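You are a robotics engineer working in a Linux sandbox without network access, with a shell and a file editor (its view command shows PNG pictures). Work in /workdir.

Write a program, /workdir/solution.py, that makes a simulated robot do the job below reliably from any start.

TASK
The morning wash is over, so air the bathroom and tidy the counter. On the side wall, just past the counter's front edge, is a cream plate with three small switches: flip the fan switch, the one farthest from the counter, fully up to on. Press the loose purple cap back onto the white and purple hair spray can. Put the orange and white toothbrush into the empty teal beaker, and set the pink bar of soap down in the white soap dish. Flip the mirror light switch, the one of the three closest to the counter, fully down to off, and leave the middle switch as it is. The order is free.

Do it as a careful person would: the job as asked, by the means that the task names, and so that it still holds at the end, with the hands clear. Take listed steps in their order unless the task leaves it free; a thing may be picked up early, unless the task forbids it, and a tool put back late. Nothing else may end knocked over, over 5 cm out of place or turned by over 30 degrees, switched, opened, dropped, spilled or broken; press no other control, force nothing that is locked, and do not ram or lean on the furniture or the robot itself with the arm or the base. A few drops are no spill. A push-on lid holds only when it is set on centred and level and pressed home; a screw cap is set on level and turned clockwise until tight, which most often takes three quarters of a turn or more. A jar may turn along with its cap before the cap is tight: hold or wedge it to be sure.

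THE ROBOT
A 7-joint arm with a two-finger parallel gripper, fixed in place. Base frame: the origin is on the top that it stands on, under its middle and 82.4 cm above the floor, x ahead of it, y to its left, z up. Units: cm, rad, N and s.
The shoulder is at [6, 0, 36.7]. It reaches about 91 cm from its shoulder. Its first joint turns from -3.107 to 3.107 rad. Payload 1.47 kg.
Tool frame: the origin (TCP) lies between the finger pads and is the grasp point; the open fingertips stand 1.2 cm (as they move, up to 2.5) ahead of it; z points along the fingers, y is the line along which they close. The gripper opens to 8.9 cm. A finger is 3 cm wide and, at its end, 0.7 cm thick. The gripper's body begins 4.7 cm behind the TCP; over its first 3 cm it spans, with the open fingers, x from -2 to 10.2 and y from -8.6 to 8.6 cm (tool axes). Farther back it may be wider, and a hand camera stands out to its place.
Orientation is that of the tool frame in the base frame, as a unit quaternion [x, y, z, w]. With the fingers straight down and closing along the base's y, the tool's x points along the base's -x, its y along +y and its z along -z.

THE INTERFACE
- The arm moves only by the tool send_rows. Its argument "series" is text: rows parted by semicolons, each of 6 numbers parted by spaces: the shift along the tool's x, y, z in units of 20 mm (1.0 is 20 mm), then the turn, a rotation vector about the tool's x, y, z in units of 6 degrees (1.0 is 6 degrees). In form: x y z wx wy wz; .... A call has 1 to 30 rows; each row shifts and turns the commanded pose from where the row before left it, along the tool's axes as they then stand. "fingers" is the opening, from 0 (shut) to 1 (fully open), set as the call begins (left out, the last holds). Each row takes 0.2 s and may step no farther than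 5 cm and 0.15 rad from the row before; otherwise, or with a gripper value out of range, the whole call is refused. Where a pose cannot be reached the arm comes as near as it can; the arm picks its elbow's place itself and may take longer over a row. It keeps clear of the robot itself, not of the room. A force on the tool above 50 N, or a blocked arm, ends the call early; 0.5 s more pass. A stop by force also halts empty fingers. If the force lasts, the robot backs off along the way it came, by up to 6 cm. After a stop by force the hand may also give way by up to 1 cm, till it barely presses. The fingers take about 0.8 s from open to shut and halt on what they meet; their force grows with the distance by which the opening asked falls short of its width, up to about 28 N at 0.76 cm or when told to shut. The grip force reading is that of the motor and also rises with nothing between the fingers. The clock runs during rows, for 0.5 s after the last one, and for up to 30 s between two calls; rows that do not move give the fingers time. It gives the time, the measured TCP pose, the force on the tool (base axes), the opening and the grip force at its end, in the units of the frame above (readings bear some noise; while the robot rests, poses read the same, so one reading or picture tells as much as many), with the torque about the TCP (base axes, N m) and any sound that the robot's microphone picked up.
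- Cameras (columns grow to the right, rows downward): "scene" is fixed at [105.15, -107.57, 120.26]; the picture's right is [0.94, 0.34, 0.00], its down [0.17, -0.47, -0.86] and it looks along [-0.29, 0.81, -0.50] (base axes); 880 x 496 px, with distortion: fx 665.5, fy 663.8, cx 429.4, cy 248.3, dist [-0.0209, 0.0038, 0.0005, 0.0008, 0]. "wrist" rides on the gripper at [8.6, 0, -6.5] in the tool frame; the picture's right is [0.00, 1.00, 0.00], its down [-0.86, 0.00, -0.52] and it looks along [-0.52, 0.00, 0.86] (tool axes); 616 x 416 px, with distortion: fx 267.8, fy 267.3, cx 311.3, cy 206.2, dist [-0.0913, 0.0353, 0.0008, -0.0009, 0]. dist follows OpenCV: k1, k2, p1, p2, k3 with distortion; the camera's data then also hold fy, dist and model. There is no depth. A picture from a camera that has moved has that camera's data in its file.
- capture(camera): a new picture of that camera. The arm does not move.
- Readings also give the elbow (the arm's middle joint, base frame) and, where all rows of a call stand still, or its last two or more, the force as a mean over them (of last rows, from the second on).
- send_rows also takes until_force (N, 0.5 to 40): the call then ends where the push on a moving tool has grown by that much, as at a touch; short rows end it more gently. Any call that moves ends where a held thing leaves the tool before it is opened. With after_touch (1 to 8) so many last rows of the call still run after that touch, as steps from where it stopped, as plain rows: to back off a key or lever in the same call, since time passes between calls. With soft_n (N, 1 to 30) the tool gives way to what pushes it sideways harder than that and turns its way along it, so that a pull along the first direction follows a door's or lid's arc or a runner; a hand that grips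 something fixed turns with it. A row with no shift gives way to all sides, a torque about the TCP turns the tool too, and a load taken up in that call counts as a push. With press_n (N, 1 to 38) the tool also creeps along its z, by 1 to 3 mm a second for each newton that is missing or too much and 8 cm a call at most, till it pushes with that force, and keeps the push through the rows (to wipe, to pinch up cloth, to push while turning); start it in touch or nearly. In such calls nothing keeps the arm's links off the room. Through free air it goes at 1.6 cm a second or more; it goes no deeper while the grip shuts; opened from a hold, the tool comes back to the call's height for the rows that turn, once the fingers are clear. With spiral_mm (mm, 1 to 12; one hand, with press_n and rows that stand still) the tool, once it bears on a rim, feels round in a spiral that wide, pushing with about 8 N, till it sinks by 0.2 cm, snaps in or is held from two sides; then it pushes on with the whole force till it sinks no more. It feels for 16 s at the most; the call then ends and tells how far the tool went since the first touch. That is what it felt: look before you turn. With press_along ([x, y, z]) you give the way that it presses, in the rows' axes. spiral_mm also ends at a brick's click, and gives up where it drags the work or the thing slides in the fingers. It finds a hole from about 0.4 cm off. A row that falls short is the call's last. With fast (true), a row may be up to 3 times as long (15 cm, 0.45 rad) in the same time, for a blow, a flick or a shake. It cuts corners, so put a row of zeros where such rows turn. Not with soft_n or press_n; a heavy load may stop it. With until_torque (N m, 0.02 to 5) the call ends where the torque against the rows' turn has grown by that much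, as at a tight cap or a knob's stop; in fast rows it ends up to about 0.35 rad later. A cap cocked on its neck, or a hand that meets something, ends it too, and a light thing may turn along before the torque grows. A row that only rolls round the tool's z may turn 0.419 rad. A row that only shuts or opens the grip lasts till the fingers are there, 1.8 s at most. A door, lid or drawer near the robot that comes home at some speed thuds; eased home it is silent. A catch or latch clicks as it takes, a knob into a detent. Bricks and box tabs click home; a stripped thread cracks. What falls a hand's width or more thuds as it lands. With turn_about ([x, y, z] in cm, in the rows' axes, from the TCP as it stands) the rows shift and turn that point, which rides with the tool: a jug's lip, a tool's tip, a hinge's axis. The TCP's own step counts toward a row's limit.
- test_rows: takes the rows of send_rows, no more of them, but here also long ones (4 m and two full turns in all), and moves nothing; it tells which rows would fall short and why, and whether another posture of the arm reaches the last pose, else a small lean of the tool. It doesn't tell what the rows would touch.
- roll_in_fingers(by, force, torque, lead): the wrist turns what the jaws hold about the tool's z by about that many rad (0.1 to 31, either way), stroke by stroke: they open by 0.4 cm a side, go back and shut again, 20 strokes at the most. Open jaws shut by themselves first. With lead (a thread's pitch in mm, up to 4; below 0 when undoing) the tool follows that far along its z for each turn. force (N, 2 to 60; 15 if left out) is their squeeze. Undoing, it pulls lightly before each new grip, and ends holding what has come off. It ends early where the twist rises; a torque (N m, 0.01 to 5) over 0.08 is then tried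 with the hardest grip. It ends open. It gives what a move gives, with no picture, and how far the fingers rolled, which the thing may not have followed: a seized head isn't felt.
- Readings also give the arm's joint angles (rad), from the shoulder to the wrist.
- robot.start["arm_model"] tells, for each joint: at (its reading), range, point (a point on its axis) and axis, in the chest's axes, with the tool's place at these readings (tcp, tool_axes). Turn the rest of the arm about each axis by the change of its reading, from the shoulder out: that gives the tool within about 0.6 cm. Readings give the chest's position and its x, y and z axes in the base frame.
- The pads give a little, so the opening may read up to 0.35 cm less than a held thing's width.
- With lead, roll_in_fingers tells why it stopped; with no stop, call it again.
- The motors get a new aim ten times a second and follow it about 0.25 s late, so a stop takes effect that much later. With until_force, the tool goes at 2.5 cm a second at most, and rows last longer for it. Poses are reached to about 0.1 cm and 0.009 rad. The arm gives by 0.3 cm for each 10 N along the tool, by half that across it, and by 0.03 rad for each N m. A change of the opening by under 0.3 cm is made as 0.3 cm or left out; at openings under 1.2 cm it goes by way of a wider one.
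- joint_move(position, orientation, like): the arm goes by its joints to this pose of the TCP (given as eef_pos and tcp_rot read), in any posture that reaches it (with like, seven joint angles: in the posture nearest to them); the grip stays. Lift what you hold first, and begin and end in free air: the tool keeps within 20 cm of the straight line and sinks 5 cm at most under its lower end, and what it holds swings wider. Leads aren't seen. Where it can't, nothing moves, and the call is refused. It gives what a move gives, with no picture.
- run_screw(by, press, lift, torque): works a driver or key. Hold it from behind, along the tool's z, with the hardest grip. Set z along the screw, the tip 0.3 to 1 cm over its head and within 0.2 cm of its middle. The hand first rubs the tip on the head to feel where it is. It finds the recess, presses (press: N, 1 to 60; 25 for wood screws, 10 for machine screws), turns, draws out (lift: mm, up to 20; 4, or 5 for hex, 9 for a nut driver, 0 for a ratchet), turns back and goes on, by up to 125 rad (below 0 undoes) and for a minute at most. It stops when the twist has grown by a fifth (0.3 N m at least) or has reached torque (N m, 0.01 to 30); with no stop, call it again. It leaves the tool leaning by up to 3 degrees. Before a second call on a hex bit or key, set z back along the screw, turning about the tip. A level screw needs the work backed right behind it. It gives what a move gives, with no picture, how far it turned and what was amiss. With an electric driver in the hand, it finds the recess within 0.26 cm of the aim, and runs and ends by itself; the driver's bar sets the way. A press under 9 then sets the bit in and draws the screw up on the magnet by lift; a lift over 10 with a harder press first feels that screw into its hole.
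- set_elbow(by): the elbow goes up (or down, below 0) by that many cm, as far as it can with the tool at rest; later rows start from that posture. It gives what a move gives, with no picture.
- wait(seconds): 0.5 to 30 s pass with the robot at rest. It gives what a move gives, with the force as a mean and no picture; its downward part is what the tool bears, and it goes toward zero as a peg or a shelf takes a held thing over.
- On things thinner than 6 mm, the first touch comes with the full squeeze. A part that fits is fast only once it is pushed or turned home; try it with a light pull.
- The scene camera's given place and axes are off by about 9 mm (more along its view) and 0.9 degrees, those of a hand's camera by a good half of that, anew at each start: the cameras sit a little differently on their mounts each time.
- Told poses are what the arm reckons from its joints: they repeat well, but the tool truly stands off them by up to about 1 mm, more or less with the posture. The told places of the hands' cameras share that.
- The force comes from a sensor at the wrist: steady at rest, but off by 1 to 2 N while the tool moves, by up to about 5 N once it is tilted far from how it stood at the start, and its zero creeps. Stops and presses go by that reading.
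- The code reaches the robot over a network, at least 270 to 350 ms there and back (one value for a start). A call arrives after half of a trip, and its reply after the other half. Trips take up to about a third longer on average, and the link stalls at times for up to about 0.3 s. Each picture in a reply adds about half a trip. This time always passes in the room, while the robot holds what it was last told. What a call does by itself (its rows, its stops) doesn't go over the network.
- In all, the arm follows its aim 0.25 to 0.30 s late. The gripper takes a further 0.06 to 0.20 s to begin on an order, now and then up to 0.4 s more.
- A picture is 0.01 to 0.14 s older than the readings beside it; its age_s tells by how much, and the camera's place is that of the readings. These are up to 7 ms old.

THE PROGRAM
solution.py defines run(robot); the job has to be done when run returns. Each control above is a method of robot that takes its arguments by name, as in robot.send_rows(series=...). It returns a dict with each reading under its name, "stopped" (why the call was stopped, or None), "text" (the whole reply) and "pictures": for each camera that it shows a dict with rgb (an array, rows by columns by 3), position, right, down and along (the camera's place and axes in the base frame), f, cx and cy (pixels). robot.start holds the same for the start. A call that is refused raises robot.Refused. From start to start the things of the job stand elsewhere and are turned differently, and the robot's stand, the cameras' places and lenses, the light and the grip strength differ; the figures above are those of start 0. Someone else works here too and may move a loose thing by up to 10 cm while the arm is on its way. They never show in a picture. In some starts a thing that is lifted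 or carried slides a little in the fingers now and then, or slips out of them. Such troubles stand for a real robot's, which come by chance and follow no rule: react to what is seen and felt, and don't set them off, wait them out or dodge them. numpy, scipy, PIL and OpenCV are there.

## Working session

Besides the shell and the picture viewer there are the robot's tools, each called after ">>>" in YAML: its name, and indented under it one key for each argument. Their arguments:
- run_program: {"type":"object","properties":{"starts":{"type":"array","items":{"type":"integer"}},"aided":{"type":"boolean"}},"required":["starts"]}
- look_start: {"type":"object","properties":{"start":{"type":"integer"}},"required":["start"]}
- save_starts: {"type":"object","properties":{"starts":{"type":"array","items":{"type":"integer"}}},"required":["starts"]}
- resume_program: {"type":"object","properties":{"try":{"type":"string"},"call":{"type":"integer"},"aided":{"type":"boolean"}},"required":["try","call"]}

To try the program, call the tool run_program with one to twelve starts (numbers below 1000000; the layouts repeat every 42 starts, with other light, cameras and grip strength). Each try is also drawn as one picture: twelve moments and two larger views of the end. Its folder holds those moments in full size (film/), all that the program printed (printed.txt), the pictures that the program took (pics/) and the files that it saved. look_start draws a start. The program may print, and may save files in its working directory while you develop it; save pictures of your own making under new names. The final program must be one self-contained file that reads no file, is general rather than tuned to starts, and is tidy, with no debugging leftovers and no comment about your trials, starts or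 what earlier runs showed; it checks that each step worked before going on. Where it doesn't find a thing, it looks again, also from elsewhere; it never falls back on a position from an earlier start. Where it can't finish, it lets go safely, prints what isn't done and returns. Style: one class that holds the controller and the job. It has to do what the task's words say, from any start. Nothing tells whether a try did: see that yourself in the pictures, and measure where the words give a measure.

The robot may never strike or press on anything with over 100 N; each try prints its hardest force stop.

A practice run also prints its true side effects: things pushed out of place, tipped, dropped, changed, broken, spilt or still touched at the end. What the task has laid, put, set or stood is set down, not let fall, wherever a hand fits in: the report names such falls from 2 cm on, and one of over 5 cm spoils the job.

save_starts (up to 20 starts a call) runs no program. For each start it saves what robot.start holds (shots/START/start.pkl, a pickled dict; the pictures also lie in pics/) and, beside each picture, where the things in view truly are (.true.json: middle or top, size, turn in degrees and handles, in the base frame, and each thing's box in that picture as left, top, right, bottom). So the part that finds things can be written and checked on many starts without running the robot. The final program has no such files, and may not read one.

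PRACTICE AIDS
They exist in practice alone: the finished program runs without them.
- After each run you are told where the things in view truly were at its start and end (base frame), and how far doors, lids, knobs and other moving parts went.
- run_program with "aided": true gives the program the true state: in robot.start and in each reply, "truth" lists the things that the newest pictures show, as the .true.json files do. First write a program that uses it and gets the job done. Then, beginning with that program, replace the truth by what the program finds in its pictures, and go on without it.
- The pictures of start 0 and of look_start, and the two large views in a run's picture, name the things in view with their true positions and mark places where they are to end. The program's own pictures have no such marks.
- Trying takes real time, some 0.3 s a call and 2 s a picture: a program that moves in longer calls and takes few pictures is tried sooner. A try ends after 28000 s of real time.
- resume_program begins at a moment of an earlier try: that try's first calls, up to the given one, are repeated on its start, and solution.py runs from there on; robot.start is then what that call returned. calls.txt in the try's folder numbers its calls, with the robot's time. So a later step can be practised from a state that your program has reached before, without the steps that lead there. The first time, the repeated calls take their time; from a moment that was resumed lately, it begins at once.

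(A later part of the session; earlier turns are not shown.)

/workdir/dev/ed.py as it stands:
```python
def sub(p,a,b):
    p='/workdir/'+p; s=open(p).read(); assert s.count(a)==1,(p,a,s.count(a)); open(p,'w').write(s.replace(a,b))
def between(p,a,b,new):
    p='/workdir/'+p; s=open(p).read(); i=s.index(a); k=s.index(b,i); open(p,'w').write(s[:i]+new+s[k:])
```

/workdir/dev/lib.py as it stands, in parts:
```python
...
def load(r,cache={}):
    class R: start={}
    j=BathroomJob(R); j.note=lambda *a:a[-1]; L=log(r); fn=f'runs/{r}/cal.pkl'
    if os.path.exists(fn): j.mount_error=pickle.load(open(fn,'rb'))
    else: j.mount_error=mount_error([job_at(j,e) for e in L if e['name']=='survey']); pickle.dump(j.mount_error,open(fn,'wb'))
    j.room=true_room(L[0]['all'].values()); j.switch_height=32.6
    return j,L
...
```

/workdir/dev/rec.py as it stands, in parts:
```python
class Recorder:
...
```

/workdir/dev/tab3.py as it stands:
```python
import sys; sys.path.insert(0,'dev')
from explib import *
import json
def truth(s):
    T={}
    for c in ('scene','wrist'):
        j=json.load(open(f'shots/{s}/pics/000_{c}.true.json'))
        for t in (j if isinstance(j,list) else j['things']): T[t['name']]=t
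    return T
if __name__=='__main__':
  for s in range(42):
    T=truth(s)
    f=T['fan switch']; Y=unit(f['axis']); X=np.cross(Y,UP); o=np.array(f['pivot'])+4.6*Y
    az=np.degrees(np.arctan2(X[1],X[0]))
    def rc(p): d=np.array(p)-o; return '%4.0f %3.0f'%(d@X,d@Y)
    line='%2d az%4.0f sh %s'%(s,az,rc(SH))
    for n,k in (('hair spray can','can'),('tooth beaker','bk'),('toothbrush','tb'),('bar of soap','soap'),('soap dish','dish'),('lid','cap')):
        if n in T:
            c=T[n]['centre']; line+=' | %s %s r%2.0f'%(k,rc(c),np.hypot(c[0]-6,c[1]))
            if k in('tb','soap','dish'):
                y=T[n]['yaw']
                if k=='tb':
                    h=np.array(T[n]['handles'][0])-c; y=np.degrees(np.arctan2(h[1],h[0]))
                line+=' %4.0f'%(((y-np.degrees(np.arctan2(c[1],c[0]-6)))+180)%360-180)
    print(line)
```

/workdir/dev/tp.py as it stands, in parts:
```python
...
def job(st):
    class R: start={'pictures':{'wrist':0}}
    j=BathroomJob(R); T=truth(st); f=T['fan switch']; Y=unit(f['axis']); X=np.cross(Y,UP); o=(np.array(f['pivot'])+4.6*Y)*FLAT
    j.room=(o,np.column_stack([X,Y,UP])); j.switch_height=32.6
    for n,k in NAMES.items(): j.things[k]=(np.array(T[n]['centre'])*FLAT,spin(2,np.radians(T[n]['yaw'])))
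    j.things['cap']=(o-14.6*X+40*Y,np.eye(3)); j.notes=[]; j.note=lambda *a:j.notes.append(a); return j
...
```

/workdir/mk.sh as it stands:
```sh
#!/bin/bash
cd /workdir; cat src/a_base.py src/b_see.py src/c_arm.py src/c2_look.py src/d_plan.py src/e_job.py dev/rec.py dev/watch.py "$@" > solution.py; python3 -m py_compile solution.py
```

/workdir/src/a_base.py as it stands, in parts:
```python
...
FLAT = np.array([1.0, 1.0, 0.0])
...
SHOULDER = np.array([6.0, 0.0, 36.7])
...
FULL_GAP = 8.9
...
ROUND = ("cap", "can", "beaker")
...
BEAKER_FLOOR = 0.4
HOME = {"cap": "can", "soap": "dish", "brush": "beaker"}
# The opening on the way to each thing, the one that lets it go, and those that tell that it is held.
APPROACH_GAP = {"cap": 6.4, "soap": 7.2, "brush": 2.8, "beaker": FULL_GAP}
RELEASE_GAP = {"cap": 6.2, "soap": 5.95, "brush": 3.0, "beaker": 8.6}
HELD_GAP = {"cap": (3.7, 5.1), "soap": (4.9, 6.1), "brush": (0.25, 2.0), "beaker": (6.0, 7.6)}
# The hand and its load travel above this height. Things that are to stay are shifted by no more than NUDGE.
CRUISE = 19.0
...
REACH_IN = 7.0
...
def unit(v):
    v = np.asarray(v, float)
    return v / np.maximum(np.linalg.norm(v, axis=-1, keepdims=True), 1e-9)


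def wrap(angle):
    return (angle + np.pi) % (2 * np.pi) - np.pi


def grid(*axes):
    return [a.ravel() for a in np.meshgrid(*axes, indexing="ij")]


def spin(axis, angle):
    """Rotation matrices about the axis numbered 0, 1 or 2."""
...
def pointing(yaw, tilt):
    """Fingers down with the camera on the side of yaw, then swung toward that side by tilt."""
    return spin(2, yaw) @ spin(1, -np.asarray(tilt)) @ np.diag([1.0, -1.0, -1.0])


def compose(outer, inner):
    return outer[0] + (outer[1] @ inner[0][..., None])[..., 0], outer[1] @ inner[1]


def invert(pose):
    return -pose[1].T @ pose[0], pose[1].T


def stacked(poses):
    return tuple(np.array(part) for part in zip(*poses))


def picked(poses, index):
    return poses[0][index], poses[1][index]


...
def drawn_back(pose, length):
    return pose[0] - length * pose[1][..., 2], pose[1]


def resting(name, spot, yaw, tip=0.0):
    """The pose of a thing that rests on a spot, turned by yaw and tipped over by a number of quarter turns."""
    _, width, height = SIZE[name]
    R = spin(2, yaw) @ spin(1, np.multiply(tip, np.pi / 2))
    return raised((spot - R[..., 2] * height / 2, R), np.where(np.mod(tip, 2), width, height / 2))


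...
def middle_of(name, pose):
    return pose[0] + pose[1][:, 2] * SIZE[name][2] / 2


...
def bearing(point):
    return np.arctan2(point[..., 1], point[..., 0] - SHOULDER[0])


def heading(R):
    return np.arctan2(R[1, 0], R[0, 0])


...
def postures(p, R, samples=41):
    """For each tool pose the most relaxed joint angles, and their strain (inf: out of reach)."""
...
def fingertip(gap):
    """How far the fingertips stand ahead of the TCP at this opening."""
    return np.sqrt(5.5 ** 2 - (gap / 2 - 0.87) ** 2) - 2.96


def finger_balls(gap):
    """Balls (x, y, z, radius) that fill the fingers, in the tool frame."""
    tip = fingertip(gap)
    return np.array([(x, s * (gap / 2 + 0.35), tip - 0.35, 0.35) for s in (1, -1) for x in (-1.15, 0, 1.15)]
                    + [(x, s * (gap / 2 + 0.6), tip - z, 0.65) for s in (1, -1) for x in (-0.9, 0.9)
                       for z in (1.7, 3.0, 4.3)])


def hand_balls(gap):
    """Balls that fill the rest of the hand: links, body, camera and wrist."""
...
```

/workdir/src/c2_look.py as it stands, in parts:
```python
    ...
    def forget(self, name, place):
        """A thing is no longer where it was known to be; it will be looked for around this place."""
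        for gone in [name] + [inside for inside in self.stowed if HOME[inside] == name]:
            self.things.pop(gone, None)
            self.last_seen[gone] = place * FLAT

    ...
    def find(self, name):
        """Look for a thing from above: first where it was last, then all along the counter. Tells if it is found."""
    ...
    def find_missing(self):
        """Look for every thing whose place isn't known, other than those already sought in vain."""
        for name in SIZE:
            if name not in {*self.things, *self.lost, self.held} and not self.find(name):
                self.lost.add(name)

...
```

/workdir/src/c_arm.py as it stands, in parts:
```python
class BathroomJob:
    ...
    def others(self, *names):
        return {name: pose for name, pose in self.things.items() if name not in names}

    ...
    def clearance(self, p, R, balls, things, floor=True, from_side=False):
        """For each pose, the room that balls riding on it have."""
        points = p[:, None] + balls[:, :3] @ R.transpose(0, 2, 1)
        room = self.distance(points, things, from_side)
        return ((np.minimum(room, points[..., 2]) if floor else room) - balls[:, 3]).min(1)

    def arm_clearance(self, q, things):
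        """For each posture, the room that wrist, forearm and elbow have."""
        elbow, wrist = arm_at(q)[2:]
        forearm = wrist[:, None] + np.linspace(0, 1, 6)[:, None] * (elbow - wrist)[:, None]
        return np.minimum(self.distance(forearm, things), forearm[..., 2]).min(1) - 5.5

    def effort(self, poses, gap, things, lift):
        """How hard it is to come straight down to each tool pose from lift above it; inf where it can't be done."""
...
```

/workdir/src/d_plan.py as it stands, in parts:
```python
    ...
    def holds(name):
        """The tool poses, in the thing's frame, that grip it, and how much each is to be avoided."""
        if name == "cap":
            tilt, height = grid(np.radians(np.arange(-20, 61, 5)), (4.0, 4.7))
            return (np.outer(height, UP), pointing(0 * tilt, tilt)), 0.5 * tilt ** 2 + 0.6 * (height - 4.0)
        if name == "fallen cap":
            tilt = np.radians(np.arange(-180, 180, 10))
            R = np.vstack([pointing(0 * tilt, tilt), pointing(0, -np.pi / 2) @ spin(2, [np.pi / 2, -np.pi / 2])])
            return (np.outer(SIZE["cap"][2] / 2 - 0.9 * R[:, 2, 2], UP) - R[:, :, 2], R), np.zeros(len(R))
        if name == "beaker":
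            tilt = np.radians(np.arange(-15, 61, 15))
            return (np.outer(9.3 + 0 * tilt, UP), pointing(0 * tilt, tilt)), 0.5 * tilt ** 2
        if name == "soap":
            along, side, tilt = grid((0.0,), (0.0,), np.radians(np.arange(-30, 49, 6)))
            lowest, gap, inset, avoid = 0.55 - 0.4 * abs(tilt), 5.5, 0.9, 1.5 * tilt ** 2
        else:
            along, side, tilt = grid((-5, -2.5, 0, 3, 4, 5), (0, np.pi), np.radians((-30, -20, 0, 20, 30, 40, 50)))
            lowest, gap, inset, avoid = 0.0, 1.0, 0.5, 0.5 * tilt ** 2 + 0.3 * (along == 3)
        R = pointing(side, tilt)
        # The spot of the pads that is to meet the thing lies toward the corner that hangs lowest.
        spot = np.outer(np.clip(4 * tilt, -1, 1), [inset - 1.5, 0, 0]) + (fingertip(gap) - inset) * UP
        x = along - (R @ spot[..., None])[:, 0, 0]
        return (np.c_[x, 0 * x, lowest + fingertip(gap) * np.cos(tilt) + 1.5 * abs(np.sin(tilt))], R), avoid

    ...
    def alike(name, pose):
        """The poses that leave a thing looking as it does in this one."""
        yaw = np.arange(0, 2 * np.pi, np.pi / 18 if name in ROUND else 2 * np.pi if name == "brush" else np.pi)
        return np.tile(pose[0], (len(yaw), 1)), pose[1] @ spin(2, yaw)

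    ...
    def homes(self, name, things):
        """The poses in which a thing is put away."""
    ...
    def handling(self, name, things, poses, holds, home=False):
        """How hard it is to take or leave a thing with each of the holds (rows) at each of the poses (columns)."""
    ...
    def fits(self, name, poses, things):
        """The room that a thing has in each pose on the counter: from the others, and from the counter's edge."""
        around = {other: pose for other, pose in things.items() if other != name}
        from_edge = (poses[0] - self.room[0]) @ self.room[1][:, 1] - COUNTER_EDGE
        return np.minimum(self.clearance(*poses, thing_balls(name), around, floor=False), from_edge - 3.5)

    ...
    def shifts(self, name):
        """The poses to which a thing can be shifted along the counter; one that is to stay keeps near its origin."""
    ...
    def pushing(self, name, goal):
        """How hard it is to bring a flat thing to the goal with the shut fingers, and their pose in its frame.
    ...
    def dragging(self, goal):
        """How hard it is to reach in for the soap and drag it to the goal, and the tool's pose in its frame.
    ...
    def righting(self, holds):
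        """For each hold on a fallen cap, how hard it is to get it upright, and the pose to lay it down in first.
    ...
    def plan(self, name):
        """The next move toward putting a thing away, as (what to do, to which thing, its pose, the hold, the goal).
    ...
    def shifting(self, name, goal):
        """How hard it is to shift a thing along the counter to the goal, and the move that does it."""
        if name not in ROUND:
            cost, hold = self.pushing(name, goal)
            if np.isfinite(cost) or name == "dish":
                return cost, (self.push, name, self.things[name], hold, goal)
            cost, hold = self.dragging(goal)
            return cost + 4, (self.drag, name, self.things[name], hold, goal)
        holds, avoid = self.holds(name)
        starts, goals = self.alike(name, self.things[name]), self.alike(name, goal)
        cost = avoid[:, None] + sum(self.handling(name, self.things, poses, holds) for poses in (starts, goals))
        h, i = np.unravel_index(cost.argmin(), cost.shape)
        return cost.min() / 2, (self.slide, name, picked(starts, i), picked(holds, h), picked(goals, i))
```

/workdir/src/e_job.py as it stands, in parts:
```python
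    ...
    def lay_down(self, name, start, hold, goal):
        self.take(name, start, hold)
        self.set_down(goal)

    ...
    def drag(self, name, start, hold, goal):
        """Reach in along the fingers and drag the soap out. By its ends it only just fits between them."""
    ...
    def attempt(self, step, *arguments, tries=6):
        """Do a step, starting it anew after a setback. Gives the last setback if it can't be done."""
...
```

```bash
cd /workdir && cat dev/mc2.py | head -60; echo -----; cat dev/stub.py | head -40; echo ----; head -30 dev/mc.py
```

```text
# mover may put the soap under the platform's overhang; is there a plan?  usage: mc2.py name n seed
from mc import *
def case2(st,rng):
    j=job(st)
    for d in {'soap':[], 'cap':['soap'], 'brush':['soap','cap']}[name]: j.things[d]=picked(j.homes(d,j.things),0)
    p,R=j.things[name]; g=globals(); import tp
    while True:
        P=(p+rng.uniform(5,10)*spin(2,rng.uniform(0,6.283))[:,0],spin(2,rng.normal(0,.1))@R)
        pts=P[0]+thing_balls(name)[:,:3]@P[1].T
        keep=tp.STAND; tp.STAND=((0,0,0),(.1,.1,.1))
        ok=j.fits(name,stacked([P]),j.things)[0]>-2.5 and j.clearance(*stacked([P]),thing_balls(name),j.others(name),floor=False)[0]>.5
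        tp.STAND=keep
        if ok and np.hypot(*pts[:,:2].T).min()>12: break
    j.things[name]=P; return j
if __name__=='__main__':
    bad=[]; ok=0; t=time.time(); moves={}
    for i in range(n):
        st=i%42; j=case2(st,rng); T=dict(j.things); good,line=solve(j); ok+=good
        key=' '.join(w.rsplit(':',1)[0] for w in line.split() if ':' in w); moves[key]=moves.get(key,0)+1
        if not good:
            bad.append((st,T,j.room)); p,R=T[name]
            print(st,p[:2].round(1),round(np.degrees(heading(R))),'stand %.1f'%box_distance(p+7*UP,(-14.3,-14,0),(14.3,22.5,10)),line,flush=True)
    print(name,'ok',ok,'of',n,'%.0fs'%(time.time()-t),moves); pickle.dump(bad,open('/tmp/bad2_%s_%d.pkl'%(name,seed),'wb'))
-----

import pickle, traceback
np.set_printoptions(precision=2,suppress=True,linewidth=170)
NAMES={'hair spray can':'can','tooth beaker':'beaker','toothbrush':'brush','bar of soap':'soap','soap dish':'dish','lid':'cap'}
CAM=np.column_stack([[0,1,0],[-np.cos(CAMERA_LEAN),0,-np.sin(CAMERA_LEAN)],[-np.sin(CAMERA_LEAN),0,np.cos(CAMERA_LEAN)]])
class Dev(BathroomJob):
    log=[]; said=[]; T={}; f=open('notes.txt','w')
    def note(s,*a):
        t=' '.join(['%.0f'%s.reading['clock']]+[str(np.round(v,2)) if not isinstance(v,str) else v for v in a])
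        s.f.write(t+'\n'); s.f.flush()
        if a[0] in('SETBACK','again') and len(s.said)<4: s.said.append(t); print(t)
        return a[-1]
    def take_truth(s,tr):
        for t in tr:
            k=NAMES.get(t['name'])
            if k=='cap' and abs(t['size'][0]-4.8)>.11: continue
            s.T[t['name']]=t
            if k:
                if k==s.held:
                    e=compose(s.tool,s.grip); c=e[0]+e[1][:,2]*SIZE[k][2]/2; d=s.tool[1].T@(np.array(t['centre'])-c); dt=t['tilt']-np.degrees(np.arccos(e[1][2,2]))
                    if np.linalg.norm(d)>(.25 if k!='brush' else .6) or abs(dt)>3:
                        s.note('SLID',k,d,dt)
                        if abs(dt)<3: s.grip=(s.grip[0]+d,s.grip[1])
                    continue
                new=(np.array(t['centre'])*FLAT+t['foot_top_z'][0]*UP*(t['foot_top_z'][0]>.5),spin(2,0 if k in ROUND else np.radians(t['yaw'])))
                if k=='brush' and t['centre'][2]>6: new=(np.array(t['centre']),spin(1,-np.pi/2))
                if k in s.things:
                    if np.linalg.norm(new[0]-s.things[k][0])>.6 and t['centre'][2]<8.5: s.note('MOVED',k,new[0]-s.things[k][0],t['tilt'],'tcp dist',np.linalg.norm(s.tool[0]-new[0]))
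                    if k=='dish': new=s.nearest_alike(k,new,s.things[k][1])
                elif s.log: s.note('FOUND',k,(new[0]-s.room[0])@s.room[1],t['tilt'])
                s.things[k]=new
    def view(s,cam,yaw,pitch):
        R=pointing(yaw,pitch+CAMERA_LEAN); s.travel((cam-R@CAMERA_PLACE,R)); s.look('survey')
    def survey(s):
        s.take_truth(s.robot.start['truth']); f=s.T['fan switch']; Y=unit(f['axis']); X=np.cross(Y,UP); o=(np.array(f['pivot'])+4.6*Y)*FLAT
        s.room=(o,np.column_stack([X,Y,UP])); s.switch_height=32.6; s.things['cap']=(o-14.6*X+40*Y,np.eye(3)); az=heading(s.room[1])
        L,Ys=(SHOULDER-o)@s.room[1][:,:2]
        for x,y,z,yaw,pitch in ((L+42,31,42,0,-.5),((L+42-22)/2,42,44,-.9,-.15),(-24,31,44,0,-.05),((L+42-22)/2,20,44,.9,-.15),(-38,20,48,-.45,.85)):
            s.view(o+x*X+y*Y+z*UP,az+yaw,pitch)
    def look(s,name='look'):
----
# Monte-Carlo: thing dropped near its start; is there a plan?   usage: mc.py name n seed
from tp import *
import pickle
name,n,seed=sys.argv[1],int(sys.argv[2]),int(sys.argv[3]); rng=np.random.default_rng(seed)
MOVER=seed>=100
def case(st,rng):
    j=job(st)
    done={'soap':[], 'cap':['soap'], 'brush':['soap','cap']}[name]
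    for d in done: j.things[d]=picked(j.homes(d,j.things),0)
    p,R=j.things[name]
    while True:
        sp=p+rng.normal(0,5,3)*FLAT
        if MOVER:
            P=(p+rng.uniform(5,10)*spin(2,rng.uniform(0,6.283))[:,0],spin(2,rng.normal(0,.15))@R)
            if j.fits(name,stacked([P]),j.things)[0]>-2.5 and j.clearance(*stacked([P]),thing_balls(name),j.others(name),floor=False)[0]>.5: break
            continue
        P=resting('cap',sp,rng.uniform(0,6.28),rng.choice([1,1,1,2])) if name=='cap' else (sp,spin(2,rng.normal(0,.6))@R)
        inroom=(sp-j.room[0])@j.room[1]
        if j.clearance(*stacked([P]),thing_balls(name),j.others(name),floor=False)[0]>0 and inroom[1]>COUNTER_EDGE+1: break
    j.things[name]=P; return j
def solve(j):
    line=''
    for _ in range(6):
        try: do,m,s,h,g=(*j.plan(name),None)[:5]
        except Setback: return False,line+' NONE'
        line+=' %s%.1f'%('' if g is None else do.__name__+':'+m+':',j.notes[-1][-1])
        if g is None: return True,line
        if m=='can' and j.things['cap'][0][2]>5: j.things['cap']=raised(g,CAP_SEAT)
        j.origins.setdefault(m,j.things[m][0]); j.things[m]=g
    return False,line+' LOOP'
```

```bash
cd /workdir && cat dev/tp.py | head -40; sed -n 30,45p dev/mc.py; cd dev; (timeout 550 python3 mc.py cap 126 11 > /tmp/mc_a.txt 2>&1 & timeout 550 python3 mc.py cap 126 12 > /tmp/mc_b.txt 2>&1; wait); tail -n 30 /tmp/mc_a.txt /tmp/mc_b.txt | cut -c1-170
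```

```text
import sys,time; sys.path.insert(0,'/workdir/dev')
exec(''.join(open(f'/workdir/src/{f}.py').read() for f in ('a_base','c_arm','d_plan','e_job')))
new_view=white_balance=lambda x:None
from tab3 import truth
np.set_printoptions(precision=2,suppress=True,linewidth=170)
NAMES={'hair spray can':'can','tooth beaker':'beaker','toothbrush':'brush','bar of soap':'soap','soap dish':'dish'}
def job(st):
    class R: start={'pictures':{'wrist':0}}
    j=BathroomJob(R); T=truth(st); f=T['fan switch']; Y=unit(f['axis']); X=np.cross(Y,UP); o=(np.array(f['pivot'])+4.6*Y)*FLAT
    j.room=(o,np.column_stack([X,Y,UP])); j.switch_height=32.6
    for n,k in NAMES.items(): j.things[k]=(np.array(T[n]['centre'])*FLAT,spin(2,np.radians(T[n]['yaw'])))
    j.things['cap']=(o-14.6*X+40*Y,np.eye(3)); j.notes=[]; j.note=lambda *a:j.notes.append(a); return j
def sim(j):
    line=''
    for n in ('soap','cap','brush'):
        line+=' | '+n; t=time.time()
        for _ in range(4):
            try: do,m,s,h,g=(*j.plan(n),None)[:5]
            except Setback: line+=' NONE'; break
            line+=' %s%.1f'%('' if g is None else do.__name__+':'+m+':',j.notes[-1][-1])
            if g is None:
                j.things[n]=picked(j.homes(n,j.things),0); break
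            if do.__name__=='push': line+=str(np.round((g[0]-s[0])@j.room[1][:,:2]))
            j.origins.setdefault(m,j.things[m][0]); j.things[m]=g
        if time.time()-t>4: line+=' (%.0fs)'%(time.time()-t)
    return line
if __name__=='__main__':
  for st in map(int,sys.argv[1:]) if sys.argv[1:] else range(42): print('%2d'%st+sim(job(st)),flush=True)
    return False,line+' LOOP'
if __name__=='__main__':
    bad=[]; ok=0; t=time.time(); moves={}
    for i in range(n):
        st=i%42; j=case(st,rng); T=dict(j.things); good,line=solve(j); ok+=good
        key=' '.join(w.rsplit(':',1)[0] for w in line.split() if ':' in w); moves[key]=moves.get(key,0)+1
        if not good: bad.append((st,T,j.room))
    print(name,'ok',ok,'of',n,'%.0fs'%(time.time()-t),moves); pickle.dump(bad,open('/tmp/bad_%s_%d.pkl'%(name,seed),'wb'))
==> /tmp/mc_a.txt <==
Traceback (most recent call last):
  File "/workdir/dev/mc.py", line 34, in <module>
    st=i%42; j=case(st,rng); T=dict(j.things); good,line=solve(j); ok+=good
               ~~~~^^^^^^^^
  File "/workdir/dev/mc.py", line 7, in case
    j=job(st)
  File "/workdir/dev/tp.py", line 9, in job
    j=BathroomJob(R); T=truth(st); f=T['fan switch']; Y=unit(f['axis']); X=np.cross(Y,UP); o=(np.array(f['pivot'])+4.6*Y)*FLAT
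                        ~~~~~^^^^
  File "/workdir/dev/tab3.py", line 7, in truth
    j=json.load(open(f'shots/{s}/pics/000_{c}.true.json'))
                ~~~~^^^^^^^^^^^^^^^^^^^^^^^^^^^^^^^^^^^^^
FileNotFoundError: [Errno 2] No such file or directory: 'shots/0/pics/000_scene.true.json'

==> /tmp/mc_b.txt <==
Traceback (most recent call last):
  File "/workdir/dev/mc.py", line 34, in <module>
    st=i%42; j=case(st,rng); T=dict(j.things); good,line=solve(j); ok+=good
               ~~~~^^^^^^^^
  File "/workdir/dev/mc.py", line 7, in case
    j=job(st)
  File "/workdir/dev/tp.py", line 9, in job
    j=BathroomJob(R); T=truth(st); f=T['fan switch']; Y=unit(f['axis']); X=np.cross(Y,UP); o=(np.array(f['pivot'])+4.6*Y)*FLAT
                        ~~~~~^^^^
  File "/workdir/dev/tab3.py", line 7, in truth
    j=json.load(open(f'shots/{s}/pics/000_{c}.true.json'))
                ~~~~^^^^^^^^^^^^^^^^^^^^^^^^^^^^^^^^^^^^^
FileNotFoundError: [Errno 2] No such file or directory: 'shots/0/pics/000_scene.true.json'
```

```bash
cd /workdir; export OMP_NUM_THREADS=1 OPENBLAS_NUM_THREADS=1; (timeout 550 python3 dev/mc.py cap 126 11 > /tmp/mc_a.txt 2>&1 & timeout 550 python3 dev/mc.py cap 126 12 > /tmp/mc_b.txt 2>&1; wait); tail -n 3 /tmp/mc_a.txt /tmp/mc_b.txt | cut -c1-400
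cat > dev/badcap.py <<'EOF'
from tp import *
import pickle
for f in sys.argv[1:]:
  for st,T,room in pickle.load(open(f,'rb')):
    p,R=T['cap']; m=middle_of('cap',(p,R)); r=(m-room[0])@room[1]
    print('%2d'%st,'room',r[:2].round(1),'radius %.1f'%np.linalg.norm((m-SHOULDER)*FLAT),'down' if R[2,2]<-.5 else 'side, axis to radial %3.0f'%np.degrees(wrap(np.arctan2(R[1,2],R[0,2])-bearing(m))),'can %.1f beaker %.1f'%tuple(np.linalg.norm((m-T[k][0])*FLAT) for k in('can','beaker')))
EOF
python3 dev/badcap.py /tmp/bad_cap_11.pkl /tmp/bad_cap_12.pkl
```

```text
==> /tmp/mc_a.txt <==
cap ok 124 of 126 404s {'': 2, 'slide:beaker lay_down:cap lay_down:cap': 17, 'lay_down:cap lay_down:cap': 84, 'lay_down:cap': 16, 'slide:beaker lay_down:cap': 5, 'slide:beaker lay_down:cap lay_down:cap lay_down:cap': 1, 'lay_down:cap lay_down:cap lay_down:cap': 1}

==> /tmp/mc_b.txt <==
cap ok 116 of 126 438s {'lay_down:cap lay_down:cap': 76, '': 10, 'slide:beaker lay_down:cap lay_down:cap': 21, 'lay_down:cap': 14, 'lay_down:cap lay_down:cap lay_down:cap': 2, 'slide:beaker lay_down:cap': 3}
 0 room [-9.7 44.7] radius 82.4 side, axis to radial -47 can 26.7 beaker 16.0
11 room [-13.   42.9] radius 78.8 side, axis to radial 121 can 10.7 beaker 16.9
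11 room [-4.5 41.4] radius 86.9 side, axis to radial -147 can 11.2 beaker 21.4
17 room [-14.7  38.7] radius 74.2 side, axis to radial -106 can 8.3 beaker 11.0
30 room [-20.2  28.8] radius 58.5 side, axis to radial  -4 can 16.1 beaker 14.3
 0 room [-8.  40.5] radius 83.4 side, axis to radial  44 can 24.6 beaker 11.5
 3 room [-6.8 42.1] radius 79.8 side, axis to radial -146 can 12.8 beaker 19.9
 7 room [-11.1  30.7] radius 79.3 side, axis to radial -132 can 5.2 beaker 15.6
38 room [-19.6  28.8] radius 69.1 side, axis to radial  85 can 5.5 beaker 15.8
 2 room [-5.1 42.7] radius 84.2 side, axis to radial  54 can 15.1 beaker 38.9
25 room [-15.3  33.8] radius 73.4 side, axis to radial  95 can 8.2 beaker 13.3
35 room [-6.8 45.6] radius 74.6 side, axis to radial -31 can 29.4 beaker 19.6
```

```bash
cd /workdir && grep -n "def dragging" -A 22 src/d_plan.py | head -30; grep -n "def plan" -A 56 src/d_plan.py | grep -n "note\|for other\|dragging\|ROUND"; grep -n "def drag(" -A 18 src/*.py | cut -c1-150; cat dev/ed.py | head -20; sed -n 1,40p dev/inject3.py
```

```text
138:    def dragging(self, goal):
139-        """How hard it is to reach in for the soap and drag it to the goal, and the tool's pose in its frame.
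140-
141-        The fingers take it by its sides or by its ends, and may get under the stand's overhang for that.
142-        """
143-        start, around, options = self.things["soap"], self.others("soap"), []
144-        side, tilt, across = grid((0, np.pi), np.radians(np.arange(-64, 65, 8)), np.linspace(-0.8, 0.8, 5))
145-        # The pads meet the soap's middle this far behind their tips, when those just clear the counter.
146-        inset = (1.25 - 1.5 * abs(np.sin(tilt)) - across * np.sin(tilt)) / np.cos(tilt)
147-        for yaw, width, gap in ((0, 5.5, APPROACH_GAP["soap"]), (np.pi / 2, 8.4, FULL_GAP)):
148-            R, spot = pointing(yaw + side, tilt), np.c_[across, 0 * across, fingertip(width) - inset]
149-            holds = compose((middle_of("soap", NO_CHANGE), R), (-spot, np.eye(3)))
150-            first, last = compose(start, holds), compose(goal, holds)
151-            cost = np.where(inset > 0.6, across ** 2 + tilt ** 2, np.inf)
152-            cost += sum(self.effort(drawn_back(tools, REACH_IN), gap, around, CRUISE) for tools in (first, last))
153-            path = [drawn_back(first, length) for length in np.arange(0, REACH_IN, 1.5)]
154-            path += [(first[0] + share * (last[0] - first[0]), first[1]) for share in (0.25, 0.5, 1)]
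155-            for tools, (balls, floor) in itertools.product(path, ((hand_balls(gap), True), (finger_balls(gap), False))):
156-                cost[self.clearance(*tools, balls, around, floor, from_side=True) < 0.4] = np.inf
157-            options.append((cost.min() / 2, picked(holds, cost.argmin())))
158-        return min(options, key=lambda option: option[0])
159-
160-    def righting(self, holds):
21:192-        for other in ("soap", "dish") if name == "soap" else ("beaker",):
34:205-        self.note("plan", name, best[0].__name__, best[1], cost)
41:212-        if name not in ROUND:
45:216-            cost, hold = self.dragging(goal)
src/e_job.py:138:    def drag(self, name, start, hold, goal):
src/e_job.py-139-        """Reach in along the fingers and drag the soap out. By its ends it only just fits between them."""
src/e_job.py-140-        planned, gap = dict(self.things), FULL_GAP if abs(hold[1][0, 1]) > 0.5 else APPROACH_GAP[name]
src/e_job.py-141-        self.set_gap(gap)
src/e_job.py-142-        pose = compose(self.come_down(name, start, drawn_back(hold, REACH_IN)), hold)
src/e_job.py-143-        try:
src/e_job.py-144-            self.move(drawn_back(pose, REACH_IN), drawn_back(pose, REACH_IN / 2))
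src/e_job.py-145-            self.check_plan(planned)
src/e_job.py-146-            self.move(compose(self.nearest_alike(name, self.things[name], start[1]), hold), pace=0.2)
src/e_job.py-147-            self.set_gap(0)
src/e_job.py-148-            if self.gap < HELD_GAP[name][0]:
src/e_job.py-149-                raise Setback(f"the fingers missed the {name}")
src/e_job.py-150-            self.glide((pose[0] + goal[0] - start[0], pose[1]), pace=0.3, touch=10)
src/e_job.py-151-            self.things[name] = goal
src/e_job.py-152-        finally:
src/e_job.py-153-            self.set_gap(gap)
src/e_job.py-154-            self.glide(drawn_back(self.tool, REACH_IN), pace=0.4, touch=6)
src/e_job.py-155-        self.rise()
src/e_job.py-156-
def sub(p,a,b):
    p='/workdir/'+p; s=open(p).read(); assert s.count(a)==1,(p,a,s.count(a)); open(p,'w').write(s.replace(a,b))
def between(p,a,b,new):
    p='/workdir/'+p; s=open(p).read(); i=s.index(a); k=s.index(b,i); open(p,'w').write(s[:i]+new+s[k:])

# practice only: put the soap under the stand's overhang first
TAB=[([22.7, 7.4], (14.9, 13.5, 82)), ([24.5, 14.6], (15.5, 11.1, 68)), ([19.7, -2.9], (16, 4.4, 105)), ([1.8, -19.9], (-2, -16, 116)), ([20.4, 5.7], (16.3, 11.4, 19)), ([25.7, 13.1], (16.4, 12.9, 4)), ([19.6, 21.0], (16.6, 12.9, -50)), ([22.9, -8.6], (18.2, -5.8, -96)), ([16.1, 19.4], (16.4, 12.2, -27)), ([18.1, 19.7], (15, 14.5, 164)), ([20.4, 7.1], (16.2, 8, 100))]
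class Inj(Dev):
    def run(s):
        s.attempt(s.survey,tries=2)
        p=s.things['soap'][0][:2]; d,c=min((np.linalg.norm(p-a),c) for a,c in TAB)
        if d<.5:
            target=(np.array([c[0],c[1],0.]),spin(2,np.radians(c[2])))
            def inject():
                s.find_missing(); keep=s.things['soap']; s.things['soap']=target
                do,_,_,hold,out=s.plan('soap'); s.things['soap']=keep; s.note('INJ',do.__name__,out[0],hold[0])
                for _ in range(3):
                    pick,starts=s.picking('soap',s.things); holds,avoid=s.holds('soap'); outs=s.alike('soap',out)
                    cost=(pick+avoid)[:,None]+s.handling('soap',s.things,outs,holds)
                    if np.isfinite(cost.min()): break
                    m,n,*how=s.plan('soap'); m(n,*how); s.find(n)
                h,i=np.unravel_index(cost.argmin(),cost.shape)
                s.lay_down('soap',picked(starts,h),picked(holds,h),picked(outs,i)); s.find('soap')
                s.drag('soap',s.nearest_alike('soap',s.things['soap'],out[1]),hold,target)
                s.forget('soap',target[0]); s.note('INJ done')
            print('inject',c,s.attempt(inject,tries=2))
        print(s.attempt(s.put_away,'soap'))
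def run(robot):
    j=Inj(Recorder(robot))
    try: j.run()
    finally: pickle.dump(j.log,open('log.pkl','wb'))
```

```bash
cd /workdir && cat > /tmp/e.py <<'EOF'
import sys; sys.path.insert(0,'/workdir/dev')
from ed import *
between('src/d_plan.py','    def dragging(self, goal):','    def righting(self, holds):','''    def dragging(self, name, goal):
        """How hard it is to reach in for a thing and drag it to the goal, the tool's pose in its frame, and the opening.

        The fingers take the soap by its sides or by its ends, and may get under the stand's overhang for that.
        The cap they take from any side, however it lies.
        """
        start, around, options = self.things[name], self.others(name), []
        middle, shift = middle_of(name, start), goal[0] - start[0]
        side, tilt, across = grid((0, np.pi), np.radians(np.arange(-64, 65, 8)), np.linspace(-0.8, 0.8, 5))
        # The pads meet the thing's middle this far behind their tips, when those just clear the counter.
        inset = (middle[2] - 0.25 - 1.5 * abs(np.sin(tilt)) - across * np.sin(tilt)) / np.cos(tilt)
        if name == "soap":
            grips = [(heading(start[1]), 5.5, APPROACH_GAP[name]), (heading(start[1]) + np.pi / 2, 8.4, FULL_GAP)]
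        else:
            grips = [(bearing(middle) + yaw, 4.8, 7.4) for yaw in np.arange(8) * np.pi / 8]
            inset = np.minimum(inset, INSET)
        for yaw, width, gap in grips:
            spot = np.c_[across, 0 * across, fingertip(width) - inset]
            first = compose((middle, pointing(yaw + side, tilt)), (-spot, np.eye(3)))
            path = [drawn_back(first, length) for length in np.arange(0, REACH_IN, 1.5)]
            path += [(first[0] + share * shift, first[1]) for share in (0.25, 0.5, 1)]
            cost = np.where(inset > 0.6, across ** 2 + tilt ** 2, np.inf)
            cost += sum(self.effort(drawn_back(tools, REACH_IN), gap, around, CRUISE) for tools in (first, path[-1]))
            q, strain = postures(*first)
            cost[np.isinf(strain) | (self.arm_clearance(q, around) < 0.4)] = np.inf
            for tools, (balls, floor) in itertools.product(path, ((hand_balls(gap), True), (finger_balls(gap), False))):
                cost[self.clearance(*tools, balls, around, floor, from_side=True) < 0.4] = np.inf
            options.append((cost.min() / 2, compose(invert(start), picked(first, cost.argmin())), gap))
        return min(options, key=lambda option: option[0])

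''')
sub('src/d_plan.py','''        for other in ("soap", "dish") if name == "soap" else ("beaker",):
            if cost < 9 or other not in self.things:''','''        for other in MAKE_ROOM[name]:
            if cost < (np.inf if other == "cap" else 9) or other not in self.things:''')
between('src/d_plan.py','        if name not in ROUND:\n            cost, hold = self.pushing','        holds, avoid = self.holds(name)\n        starts, goals','''        if name not in ROUND:
            cost, hold = self.pushing(name, goal)
            if np.isfinite(cost) or name == "dish":
                return cost, (self.push, name, self.things[name], hold, goal)
        if name in HOME:
            cost, hold, gap = self.dragging(name, goal)
            return cost + 4, (self.drag, name, self.things[name], hold, goal, gap)
''')
sub('src/a_base.py','''HOME = {"cap": "can", "soap": "dish", "brush": "beaker"}
''','''HOME = {"cap": "can", "soap": "dish", "brush": "beaker"}
# What may be shifted along the counter to get at each thing; the cap itself only as a last resort.
MAKE_ROOM = {"cap": ("beaker", "cap"), "soap": ("soap", "dish"), "brush": ("beaker",)}
INSET = 0.8
''')
sub('src/e_job.py','''    def drag(self, name, start, hold, goal):
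        """Reach in along the fingers and drag the soap out. By its ends it only just fits between them."""
        planned, gap = dict(self.things), FULL_GAP if abs(hold[1][0, 1]) > 0.5 else APPROACH_GAP[name]
''','''    def drag(self, name, start, hold, goal, gap):
        """Reach in along the fingers and drag a thing out to where it can be picked up."""
        planned = dict(self.things)
''')
EOF
python3 /tmp/e.py && cat > dev/badcap2.py <<'EOF'
import tp
from tp import *
import pickle
tp.INSET=float(sys.argv[1])
def solve(j):
    line=''
    for _ in range(7):
        try: do,m,s,h,g=(*j.plan('cap'),None)[:5]
        except Setback: return False,line+' NONE'
        line+=' %s%.1f'%('' if g is None else do.__name__+':'+m+':',j.notes[-1][-1])
        if g is None: return True,line
        if do.__name__=='drag':
            R=compose(s,h)[1]; line+='(tilt %.0f, %.0f cm)'%(np.degrees(np.arccos(-R[2,2])),np.linalg.norm(g[0]-s[0]))
        j.origins.setdefault(m,j.things[m][0]); j.things[m]=g
    return False,line+' LOOP'
cases=[c for f in sys.argv[2:] for c in pickle.load(open(f,'rb'))]
j=job(22); T=dict(j.things); T['soap']=picked(j.homes('soap',T),0)
for name,p in (('can',(61.1,55.6)),('beaker',(45.1,47.6))): T[name]=(np.r_[p,0.],np.eye(3))
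T['cap']=resting('cap',np.array([57.1,69.9,0]),0.,2); cases.append((22,T,j.room))
for st,T,room in cases:
    j=job(st); j.things=dict(T); t=time.time(); m=middle_of('cap',T['cap'])
    print('%2d'%st,'radius %.1f'%np.linalg.norm((m-SHOULDER)*FLAT),solve(j)[1],'%.0fs'%(time.time()-t),flush=True)
EOF
export OMP_NUM_THREADS=1 OPENBLAS_NUM_THREADS=1; (timeout 570 python3 dev/badcap2.py 0.7 /tmp/bad_cap_11.pkl /tmp/bad_cap_12.pkl > /tmp/mc_a.txt 2>&1 & timeout 570 python3 dev/badcap2.py 1.3 /tmp/bad_cap_11.pkl /tmp/bad_cap_12.pkl > /tmp/mc_b.txt 2>&1; wait); tail -n 14 /tmp/mc_a.txt /tmp/mc_b.txt | cut -c1-170
```

```text
==> /tmp/mc_a.txt <==
 0 radius 82.4  drag:cap:11.3(tilt 32, 5 cm) lay_down:cap:4.8 lay_down:cap:0.6 0.1 74s
11 radius 78.8  drag:cap:7.3(tilt 24, 5 cm) lay_down:cap:0.7 0.1 45s
11 radius 86.9  NONE 30s
17 radius 74.2  drag:cap:16.2(tilt 16, 5 cm) lay_down:cap:8.9 lay_down:cap:0.4 0.0 45s
30 radius 58.5  drag:cap:9.8(tilt 8, 5 cm) lay_down:cap:3.4 0.6 43s
 0 radius 83.4  drag:cap:11.7(tilt 32, 5 cm) lay_down:cap:5.1 lay_down:cap:0.6 0.1 61s
 3 radius 79.8  drag:cap:7.1(tilt 24, 5 cm) lay_down:cap:0.6 0.1 27s
 7 radius 79.3  NONE 27s
38 radius 69.1  NONE 40s
 2 radius 84.2  drag:cap:11.5(tilt 40, 5 cm) lay_down:cap:4.9 lay_down:cap:0.7 0.2 55s
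25 radius 73.4  drag:cap:8.0(tilt 16, 5 cm) lay_down:cap:1.5 0.3 42s
35 radius 74.6  drag:cap:11.4(tilt 24, 5 cm) lay_down:cap:4.9 lay_down:cap:0.8 0.0 61s

==> /tmp/mc_b.txt <==
 0 radius 82.4  drag:cap:11.3(tilt 32, 5 cm) lay_down:cap:4.8 lay_down:cap:0.6 0.1 76s
11 radius 78.8  drag:cap:7.3(tilt 24, 5 cm) lay_down:cap:0.7 0.1 46s
11 radius 86.9  NONE 31s
17 radius 74.2  NONE 42s
30 radius 58.5  drag:cap:9.9(tilt 16, 5 cm) lay_down:cap:3.4 0.6 44s
 0 radius 83.4  drag:cap:11.7(tilt 40, 5 cm) lay_down:cap:5.1 lay_down:cap:0.6 0.1 62s
 3 radius 79.8  drag:cap:7.1(tilt 24, 5 cm) lay_down:cap:0.6 0.1 27s
 7 radius 79.3  NONE 27s
38 radius 69.1  NONE 40s
 2 radius 84.2  drag:cap:11.5(tilt 40, 5 cm) lay_down:cap:4.9 lay_down:cap:0.7 0.2 55s
25 radius 73.4  drag:cap:8.0(tilt 16, 5 cm) lay_down:cap:1.5 0.3 41s
35 radius 74.6  drag:cap:11.4(tilt 24, 5 cm) lay_down:cap:4.9 lay_down:cap:0.8 0.0 59s
```

```bash
cd /workdir && cat > /tmp/e.py <<'EOF'
import sys; sys.path.insert(0,'/workdir/dev')
from ed import *
between('src/d_plan.py','    def dragging(self, name, goal):','    def righting(self, holds):','''    def dragging(self, name, goal):
        """How hard it is to reach in for a thing and drag it to the goal, the hold for that, and the opening.

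        The fingers take the soap by its sides or by its ends, and may get under the stand's overhang for that.
        The cap they pinch from any side, however it lies, and with their very tips if need be.
        """
        start, around, options = self.things[name], self.others(name), []
        middle, shift = middle_of(name, start), goal[0] - start[0]
        if name == "soap":
            grips = [(heading(start[1]), 5.5, APPROACH_GAP[name]), (heading(start[1]) + np.pi / 2, 8.4, FULL_GAP)]
        else:
            grips = [(bearing(middle) + yaw, 4.8, 7.4) for yaw in np.arange(8) * np.pi / 8]
        side, tilt, across, depth = grid((0, np.pi), np.radians(np.arange(-64, 65, 8)), np.linspace(-0.8, 0.8, 5),
                                         (1.5,) if name == "soap" else (1.5, 0.7, -0.2))
        # The pads meet the thing's middle this far behind their tips, when those just clear the counter.
        deepest = (middle[2] - 0.25 - 1.5 * abs(np.sin(tilt)) - across * np.sin(tilt)) / np.cos(tilt)
        for yaw, width, gap in grips:
            spot = np.c_[across, 0 * across, fingertip(width) - np.minimum(depth, deepest)]
            first = compose((middle, pointing(yaw + side, tilt)), (-spot, np.eye(3)))
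            path = [drawn_back(first, length) for length in np.arange(0, REACH_IN, 1.5)]
            path += [(first[0] + share * shift, first[1]) for share in (0.25, 0.5, 1)]
            q, strain = postures(*first)
            ok = np.flatnonzero((deepest > 0.6) & np.isfinite(strain) & (self.arm_clearance(q, around) > 0.4))
            for tools, (balls, floor) in itertools.product(path, ((hand_balls(gap), True), (finger_balls(gap), False))):
                ok = ok[self.clearance(*picked(tools, ok), balls, around, floor, from_side=True) > 0.4]
            cost = np.full(len(tilt), np.inf)
            cost[ok] = (across ** 2 + tilt ** 2 + 4 * (1.5 - depth))[ok] + sum(
                self.effort(drawn_back(picked(tools, ok), REACH_IN), gap, around, CRUISE) for tools in (first, path[-1]))
            options.append((cost.min() / 2, compose(invert(start), picked(first, cost.argmin())), gap))
        return min(options, key=lambda option: option[0])

''')
sub('src/a_base.py','INSET = 0.8\n','')
EOF
python3 /tmp/e.py && sed -i 's/^tp.INSET.*$//; s/sys.argv\[2:\]/sys.argv[1:]/' dev/badcap2.py && sed -i "s/line+='(tilt %.0f, %.0f cm)'%(np.degrees(np.arccos(-R\[2,2\])),np.linalg.norm(g\[0\]-s\[0\]))/line+='(tilt %.0f, %.0f cm, depth %.1f)'%(np.degrees(np.arccos(-R[2,2])),np.linalg.norm(g[0]-s[0]),fingertip(4.8)-(middle_of('cap',s)-compose(s,h)[0])@R[:,2])/" dev/badcap2.py
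export OMP_NUM_THREADS=1 OPENBLAS_NUM_THREADS=1; (timeout 570 python3 dev/badcap2.py /tmp/bad_cap_11.pkl > /tmp/mc_a.txt 2>&1 & timeout 570 python3 dev/badcap2.py /tmp/bad_cap_12.pkl > /tmp/mc_b.txt 2>&1; wait); tail -n 14 /tmp/mc_a.txt /tmp/mc_b.txt | cut -c1-170
```

```text
==> /tmp/mc_a.txt <==
 0 radius 82.4  drag:cap:11.3(tilt 32, 5 cm, depth 1.5) lay_down:cap:4.8 lay_down:cap:0.6 0.1 34s
11 radius 78.8  drag:cap:7.3(tilt 24, 5 cm, depth 1.5) lay_down:cap:0.7 0.1 25s
22 radius 86.6  NONE 18s

==> /tmp/mc_b.txt <==
11 radius 86.9  NONE 12s
17 radius 74.2  drag:cap:17.6(tilt 16, 8 cm, depth -0.2) lay_down:cap:5.7 lay_down:cap:0.4 0.0 19s
30 radius 58.5  drag:cap:9.9(tilt 16, 5 cm, depth 1.5) lay_down:cap:3.4 0.6 46s
 0 radius 83.4  drag:cap:11.7(tilt 40, 5 cm, depth 1.5) lay_down:cap:5.1 lay_down:cap:0.6 0.1 25s
 3 radius 79.8  drag:cap:7.1(tilt 24, 5 cm, depth 1.5) lay_down:cap:0.6 0.1 15s
 7 radius 79.3  NONE 13s
38 radius 69.1  NONE 18s
 2 radius 84.2  drag:cap:11.6(tilt 40, 5 cm, depth 1.2) lay_down:cap:4.9 lay_down:cap:0.7 0.2 30s
25 radius 73.4  drag:cap:8.0(tilt 16, 5 cm, depth 1.5) lay_down:cap:1.5 0.3 32s
35 radius 74.6  drag:cap:11.4(tilt 24, 5 cm, depth 1.5) lay_down:cap:4.9 lay_down:cap:0.8 0.0 39s
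22 radius 86.6  NONE 23s
```

```bash
cd /workdir && cat > /tmp/d.py <<'EOF'
import sys; sys.path.insert(0,'/workdir/dev')
from tp import *
import pickle
cases=[c for c in pickle.load(open('/tmp/bad_cap_12.pkl','rb')) if c[0] in (7,38,11)]
j=job(22); T=dict(j.things); T['soap']=picked(j.homes('soap',T),0)
for name,p in (('can',(61.1,55.6)),('beaker',(45.1,47.6))): T[name]=(np.r_[p,0.],np.eye(3))
T['cap']=resting('cap',np.array([57.1,69.9,0]),0.,2); cases.append((22,T,j.room))
for st,T,room in cases:
    s=job(st); s.things=dict(T); start=T['cap']; middle=middle_of('cap',start); around=s.others('cap')
    print(st,'goals',len(s.shifts('cap')),'fit',s.fits('cap',stacked([start]),T),'can rel',(T['can'][0]-middle)@spin(2,bearing(middle)),'beaker rel',(T['beaker'][0]-middle)@spin(2,bearing(middle)))
    yaw,side,tilt,across,depth=grid(np.arange(16)*np.pi/16,(0,np.pi),np.radians(np.arange(-64,65,4)),np.linspace(-1.2,1.2,5),(1.5,.7,-.2,-.7))
    deepest=(middle[2]-.25-1.5*abs(np.sin(tilt))-across*np.sin(tilt))/np.cos(tilt)
    spot=np.c_[across,0*across,fingertip(4.8)-np.minimum(depth,deepest)]
    first=compose((middle,pointing(bearing(middle)+yaw+side,tilt)),(-spot,np.eye(3)))
    q,strain=postures(*first); ok=np.flatnonzero(np.isfinite(strain)&(deepest>.6)); print('  reach',len(ok))
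    if not len(ok): continue
    a=s.arm_clearance(q[ok],around); h=s.clearance(*picked(first,ok),hand_balls(7.4),around,True,True); f=s.clearance(*picked(first,ok),finger_balls(7.4),around,False,True)
    m=np.min([a,h,f],0)
    for i in np.argsort(-m)[:4]: k=ok[i]; print('   arm %.1f hand %.1f fing %.1f'%(a[i],h[i],f[i]),np.degrees([yaw[k],side[k],tilt[k]]).round(),across[k],depth[k])
EOF
python3 /tmp/d.py
```

```text
11 goals 41 fit [0.21] can rel [-7.86 -7.94 -2.4 ] beaker rel [-18.58 -10.54  -2.4 ]
  reach 54
   arm 3.0 hand -0.3 fing 2.0 [169. 180.  64.] 0.0 -0.7
   arm 3.7 hand -0.3 fing 2.0 [169. 180.  60.] 0.5999999999999999 -0.7
   arm 3.2 hand -0.5 fing 2.1 [169. 180.  64.] -0.6 -0.7
   arm 3.6 hand -0.5 fing 2.0 [169. 180.  60.] 0.0 -0.7
7 goals 39 fit [0.63] can rel [-2.9  -4.35 -2.4 ] beaker rel [-15.21   3.46  -2.4 ]
  reach 3442
   arm 6.8 hand 0.3 fing 0.2 [124.   0. -48.] -0.6 -0.7
   arm 6.9 hand 0.4 fing 0.2 [124. 180.  48.] 0.5999999999999999 -0.7
   arm 6.7 hand 0.1 fing 0.3 [124. 180.  52.] 0.5999999999999999 -0.7
   arm 6.3 hand 0.1 fing 0.1 [124. 180.  56.] 0.0 -0.7
38 goals 45 fit [0.45] can rel [-5.09  2.02 -2.4 ] beaker rel [-14.58   5.99  -2.4 ]
  reach 11406
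   arm 10.6 hand 1.6 fing 0.9 [101. 180. -20.] -1.2 -0.7
   arm 10.2 hand 1.0 fing 0.8 [101. 180. -16.] -1.2 -0.7
   arm 10.1 hand 1.4 fing 0.7 [101. 180. -20.] -1.2 -0.2
   arm 9.9 hand 1.0 fing 0.7 [101.   0.  12.] 1.2 -0.7
22 goals 52 fit [1.17] can rel [ -9.18 -11.67  -2.15] beaker rel [-25.08  -3.47  -2.15]
  reach 87
   arm 1.2 hand 1.0 fing 3.3 [  0. 180. -44.] -0.6 -0.7
   arm 0.9 hand 1.4 fing 3.3 [ 0.  0. 44.] 0.5999999999999999 -0.7
   arm 0.5 hand 2.6 fing 3.4 [169. 180.  48.] 0.0 -0.7
   arm 0.5 hand 1.3 fing 2.2 [11.  0. 48.] 0.0 -0.7
```

```bash
cd /workdir && python3 - <<'EOF'
import sys; sys.path.insert(0,'/workdir/dev')
from ed import *
sub('src/d_plan.py','(1.5,) if name == "soap" else (1.5, 0.7, -0.2))','(1.5,) if name == "soap" else (1.5, 0.75, 0.0, -0.7))')
EOF
cat > dev/inject5.py <<'EOF'

# practice only: put the cap far out, then on its side at a slant, and have it dragged back each time
class Inj(Dev):
    force=False
    def picking(s,name,things):
        cost,starts=super().picking(name,things)
        if s.force and name=='cap' and things['cap'] is s.things['cap']: cost=cost+np.inf
        return cost,starts
    def one_move(s):
        s.find_missing(); m,n,*how=s.plan('cap'); a=middle_of('cap',s.things['cap']); R=compose(how[0],how[1])[1]
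        print(m.__name__,n,'from',a.round(1),'radius %.1f'%np.linalg.norm((a-SHOULDER)*FLAT),'tilt %.0f'%np.degrees(np.arccos(-R[2,2])),'closing to axis %.0f'%np.degrees(np.arccos(abs(R[:,1]@how[0][1][:,2]))),'goal',middle_of('cap',how[2]).round(1) if len(how)>2 else '')
        m(n,*how); s.find(n); print(' now',middle_of('cap',s.things['cap']).round(1) if 'cap' in s.things else None)
    def far(s):
        s.find_missing(); keep=s.things['cap']; way=unit((keep[0]-SHOULDER)*FLAT)
        for radius in np.arange(86.6,np.linalg.norm((keep[0]-SHOULDER)*FLAT)+2,-.5):
            target=(SHOULDER*FLAT+radius*way,keep[1])
            if s.fits('cap',stacked([target]),s.things)[0]<.5: continue
            s.things['cap']=target; cost,hold,gap=s.dragging('cap',keep); s.things['cap']=keep
            if np.isfinite(cost): break
        s.drag('cap',keep,hold,target,gap); s.forget('cap',target[0])
    def slant(s):
        s.find_missing(); holds=s.holds('fallen cap')[0]; starts=s.alike('cap',s.things['cap']); o,A=s.room
        x,y,yaw=grid(np.arange(-24,-10,2.),np.arange(30,42,2.),np.radians([45,135,225,315]))
        p=o+np.c_[x,y,0*x]@A.T; spots=resting('cap',p,bearing(p)+yaw,1); spots=picked(spots,s.fits('cap',spots,s.things)>1.5)
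        a=s.handling('cap',s.things,starts,holds); b=s.handling('cap',s.things,spots,holds)
        total=a.min(1)[:,None]+b-.3*np.linalg.norm(spots[0]-SHOULDER,axis=1); h,k=np.unravel_index(total.argmin(),total.shape)
        if not np.isfinite(total.min()): return print('no slant')
        s.lay_down('cap',picked(starts,a[h].argmin()),picked(holds,h),picked(spots,k)); s.forget('cap',spots[0][k])
    def run(s):
        s.attempt(s.survey,tries=2)
        print('far',s.attempt(s.far,tries=1)); s.force=True; print('back',s.attempt(s.one_move,tries=3)); s.force=False
        print('slant',s.attempt(s.slant,tries=2)); s.force=True; print('back',s.attempt(s.one_move,tries=3)); s.force=False
        print(s.attempt(s.put_away,'cap'))
def run(robot):
    j=Inj(Recorder(robot))
    try: j.run()
    finally: pickle.dump(j.log,open('log.pkl','wb'))
EOF
./mk.sh dev/inject5.py
```

```text
(no output)
```

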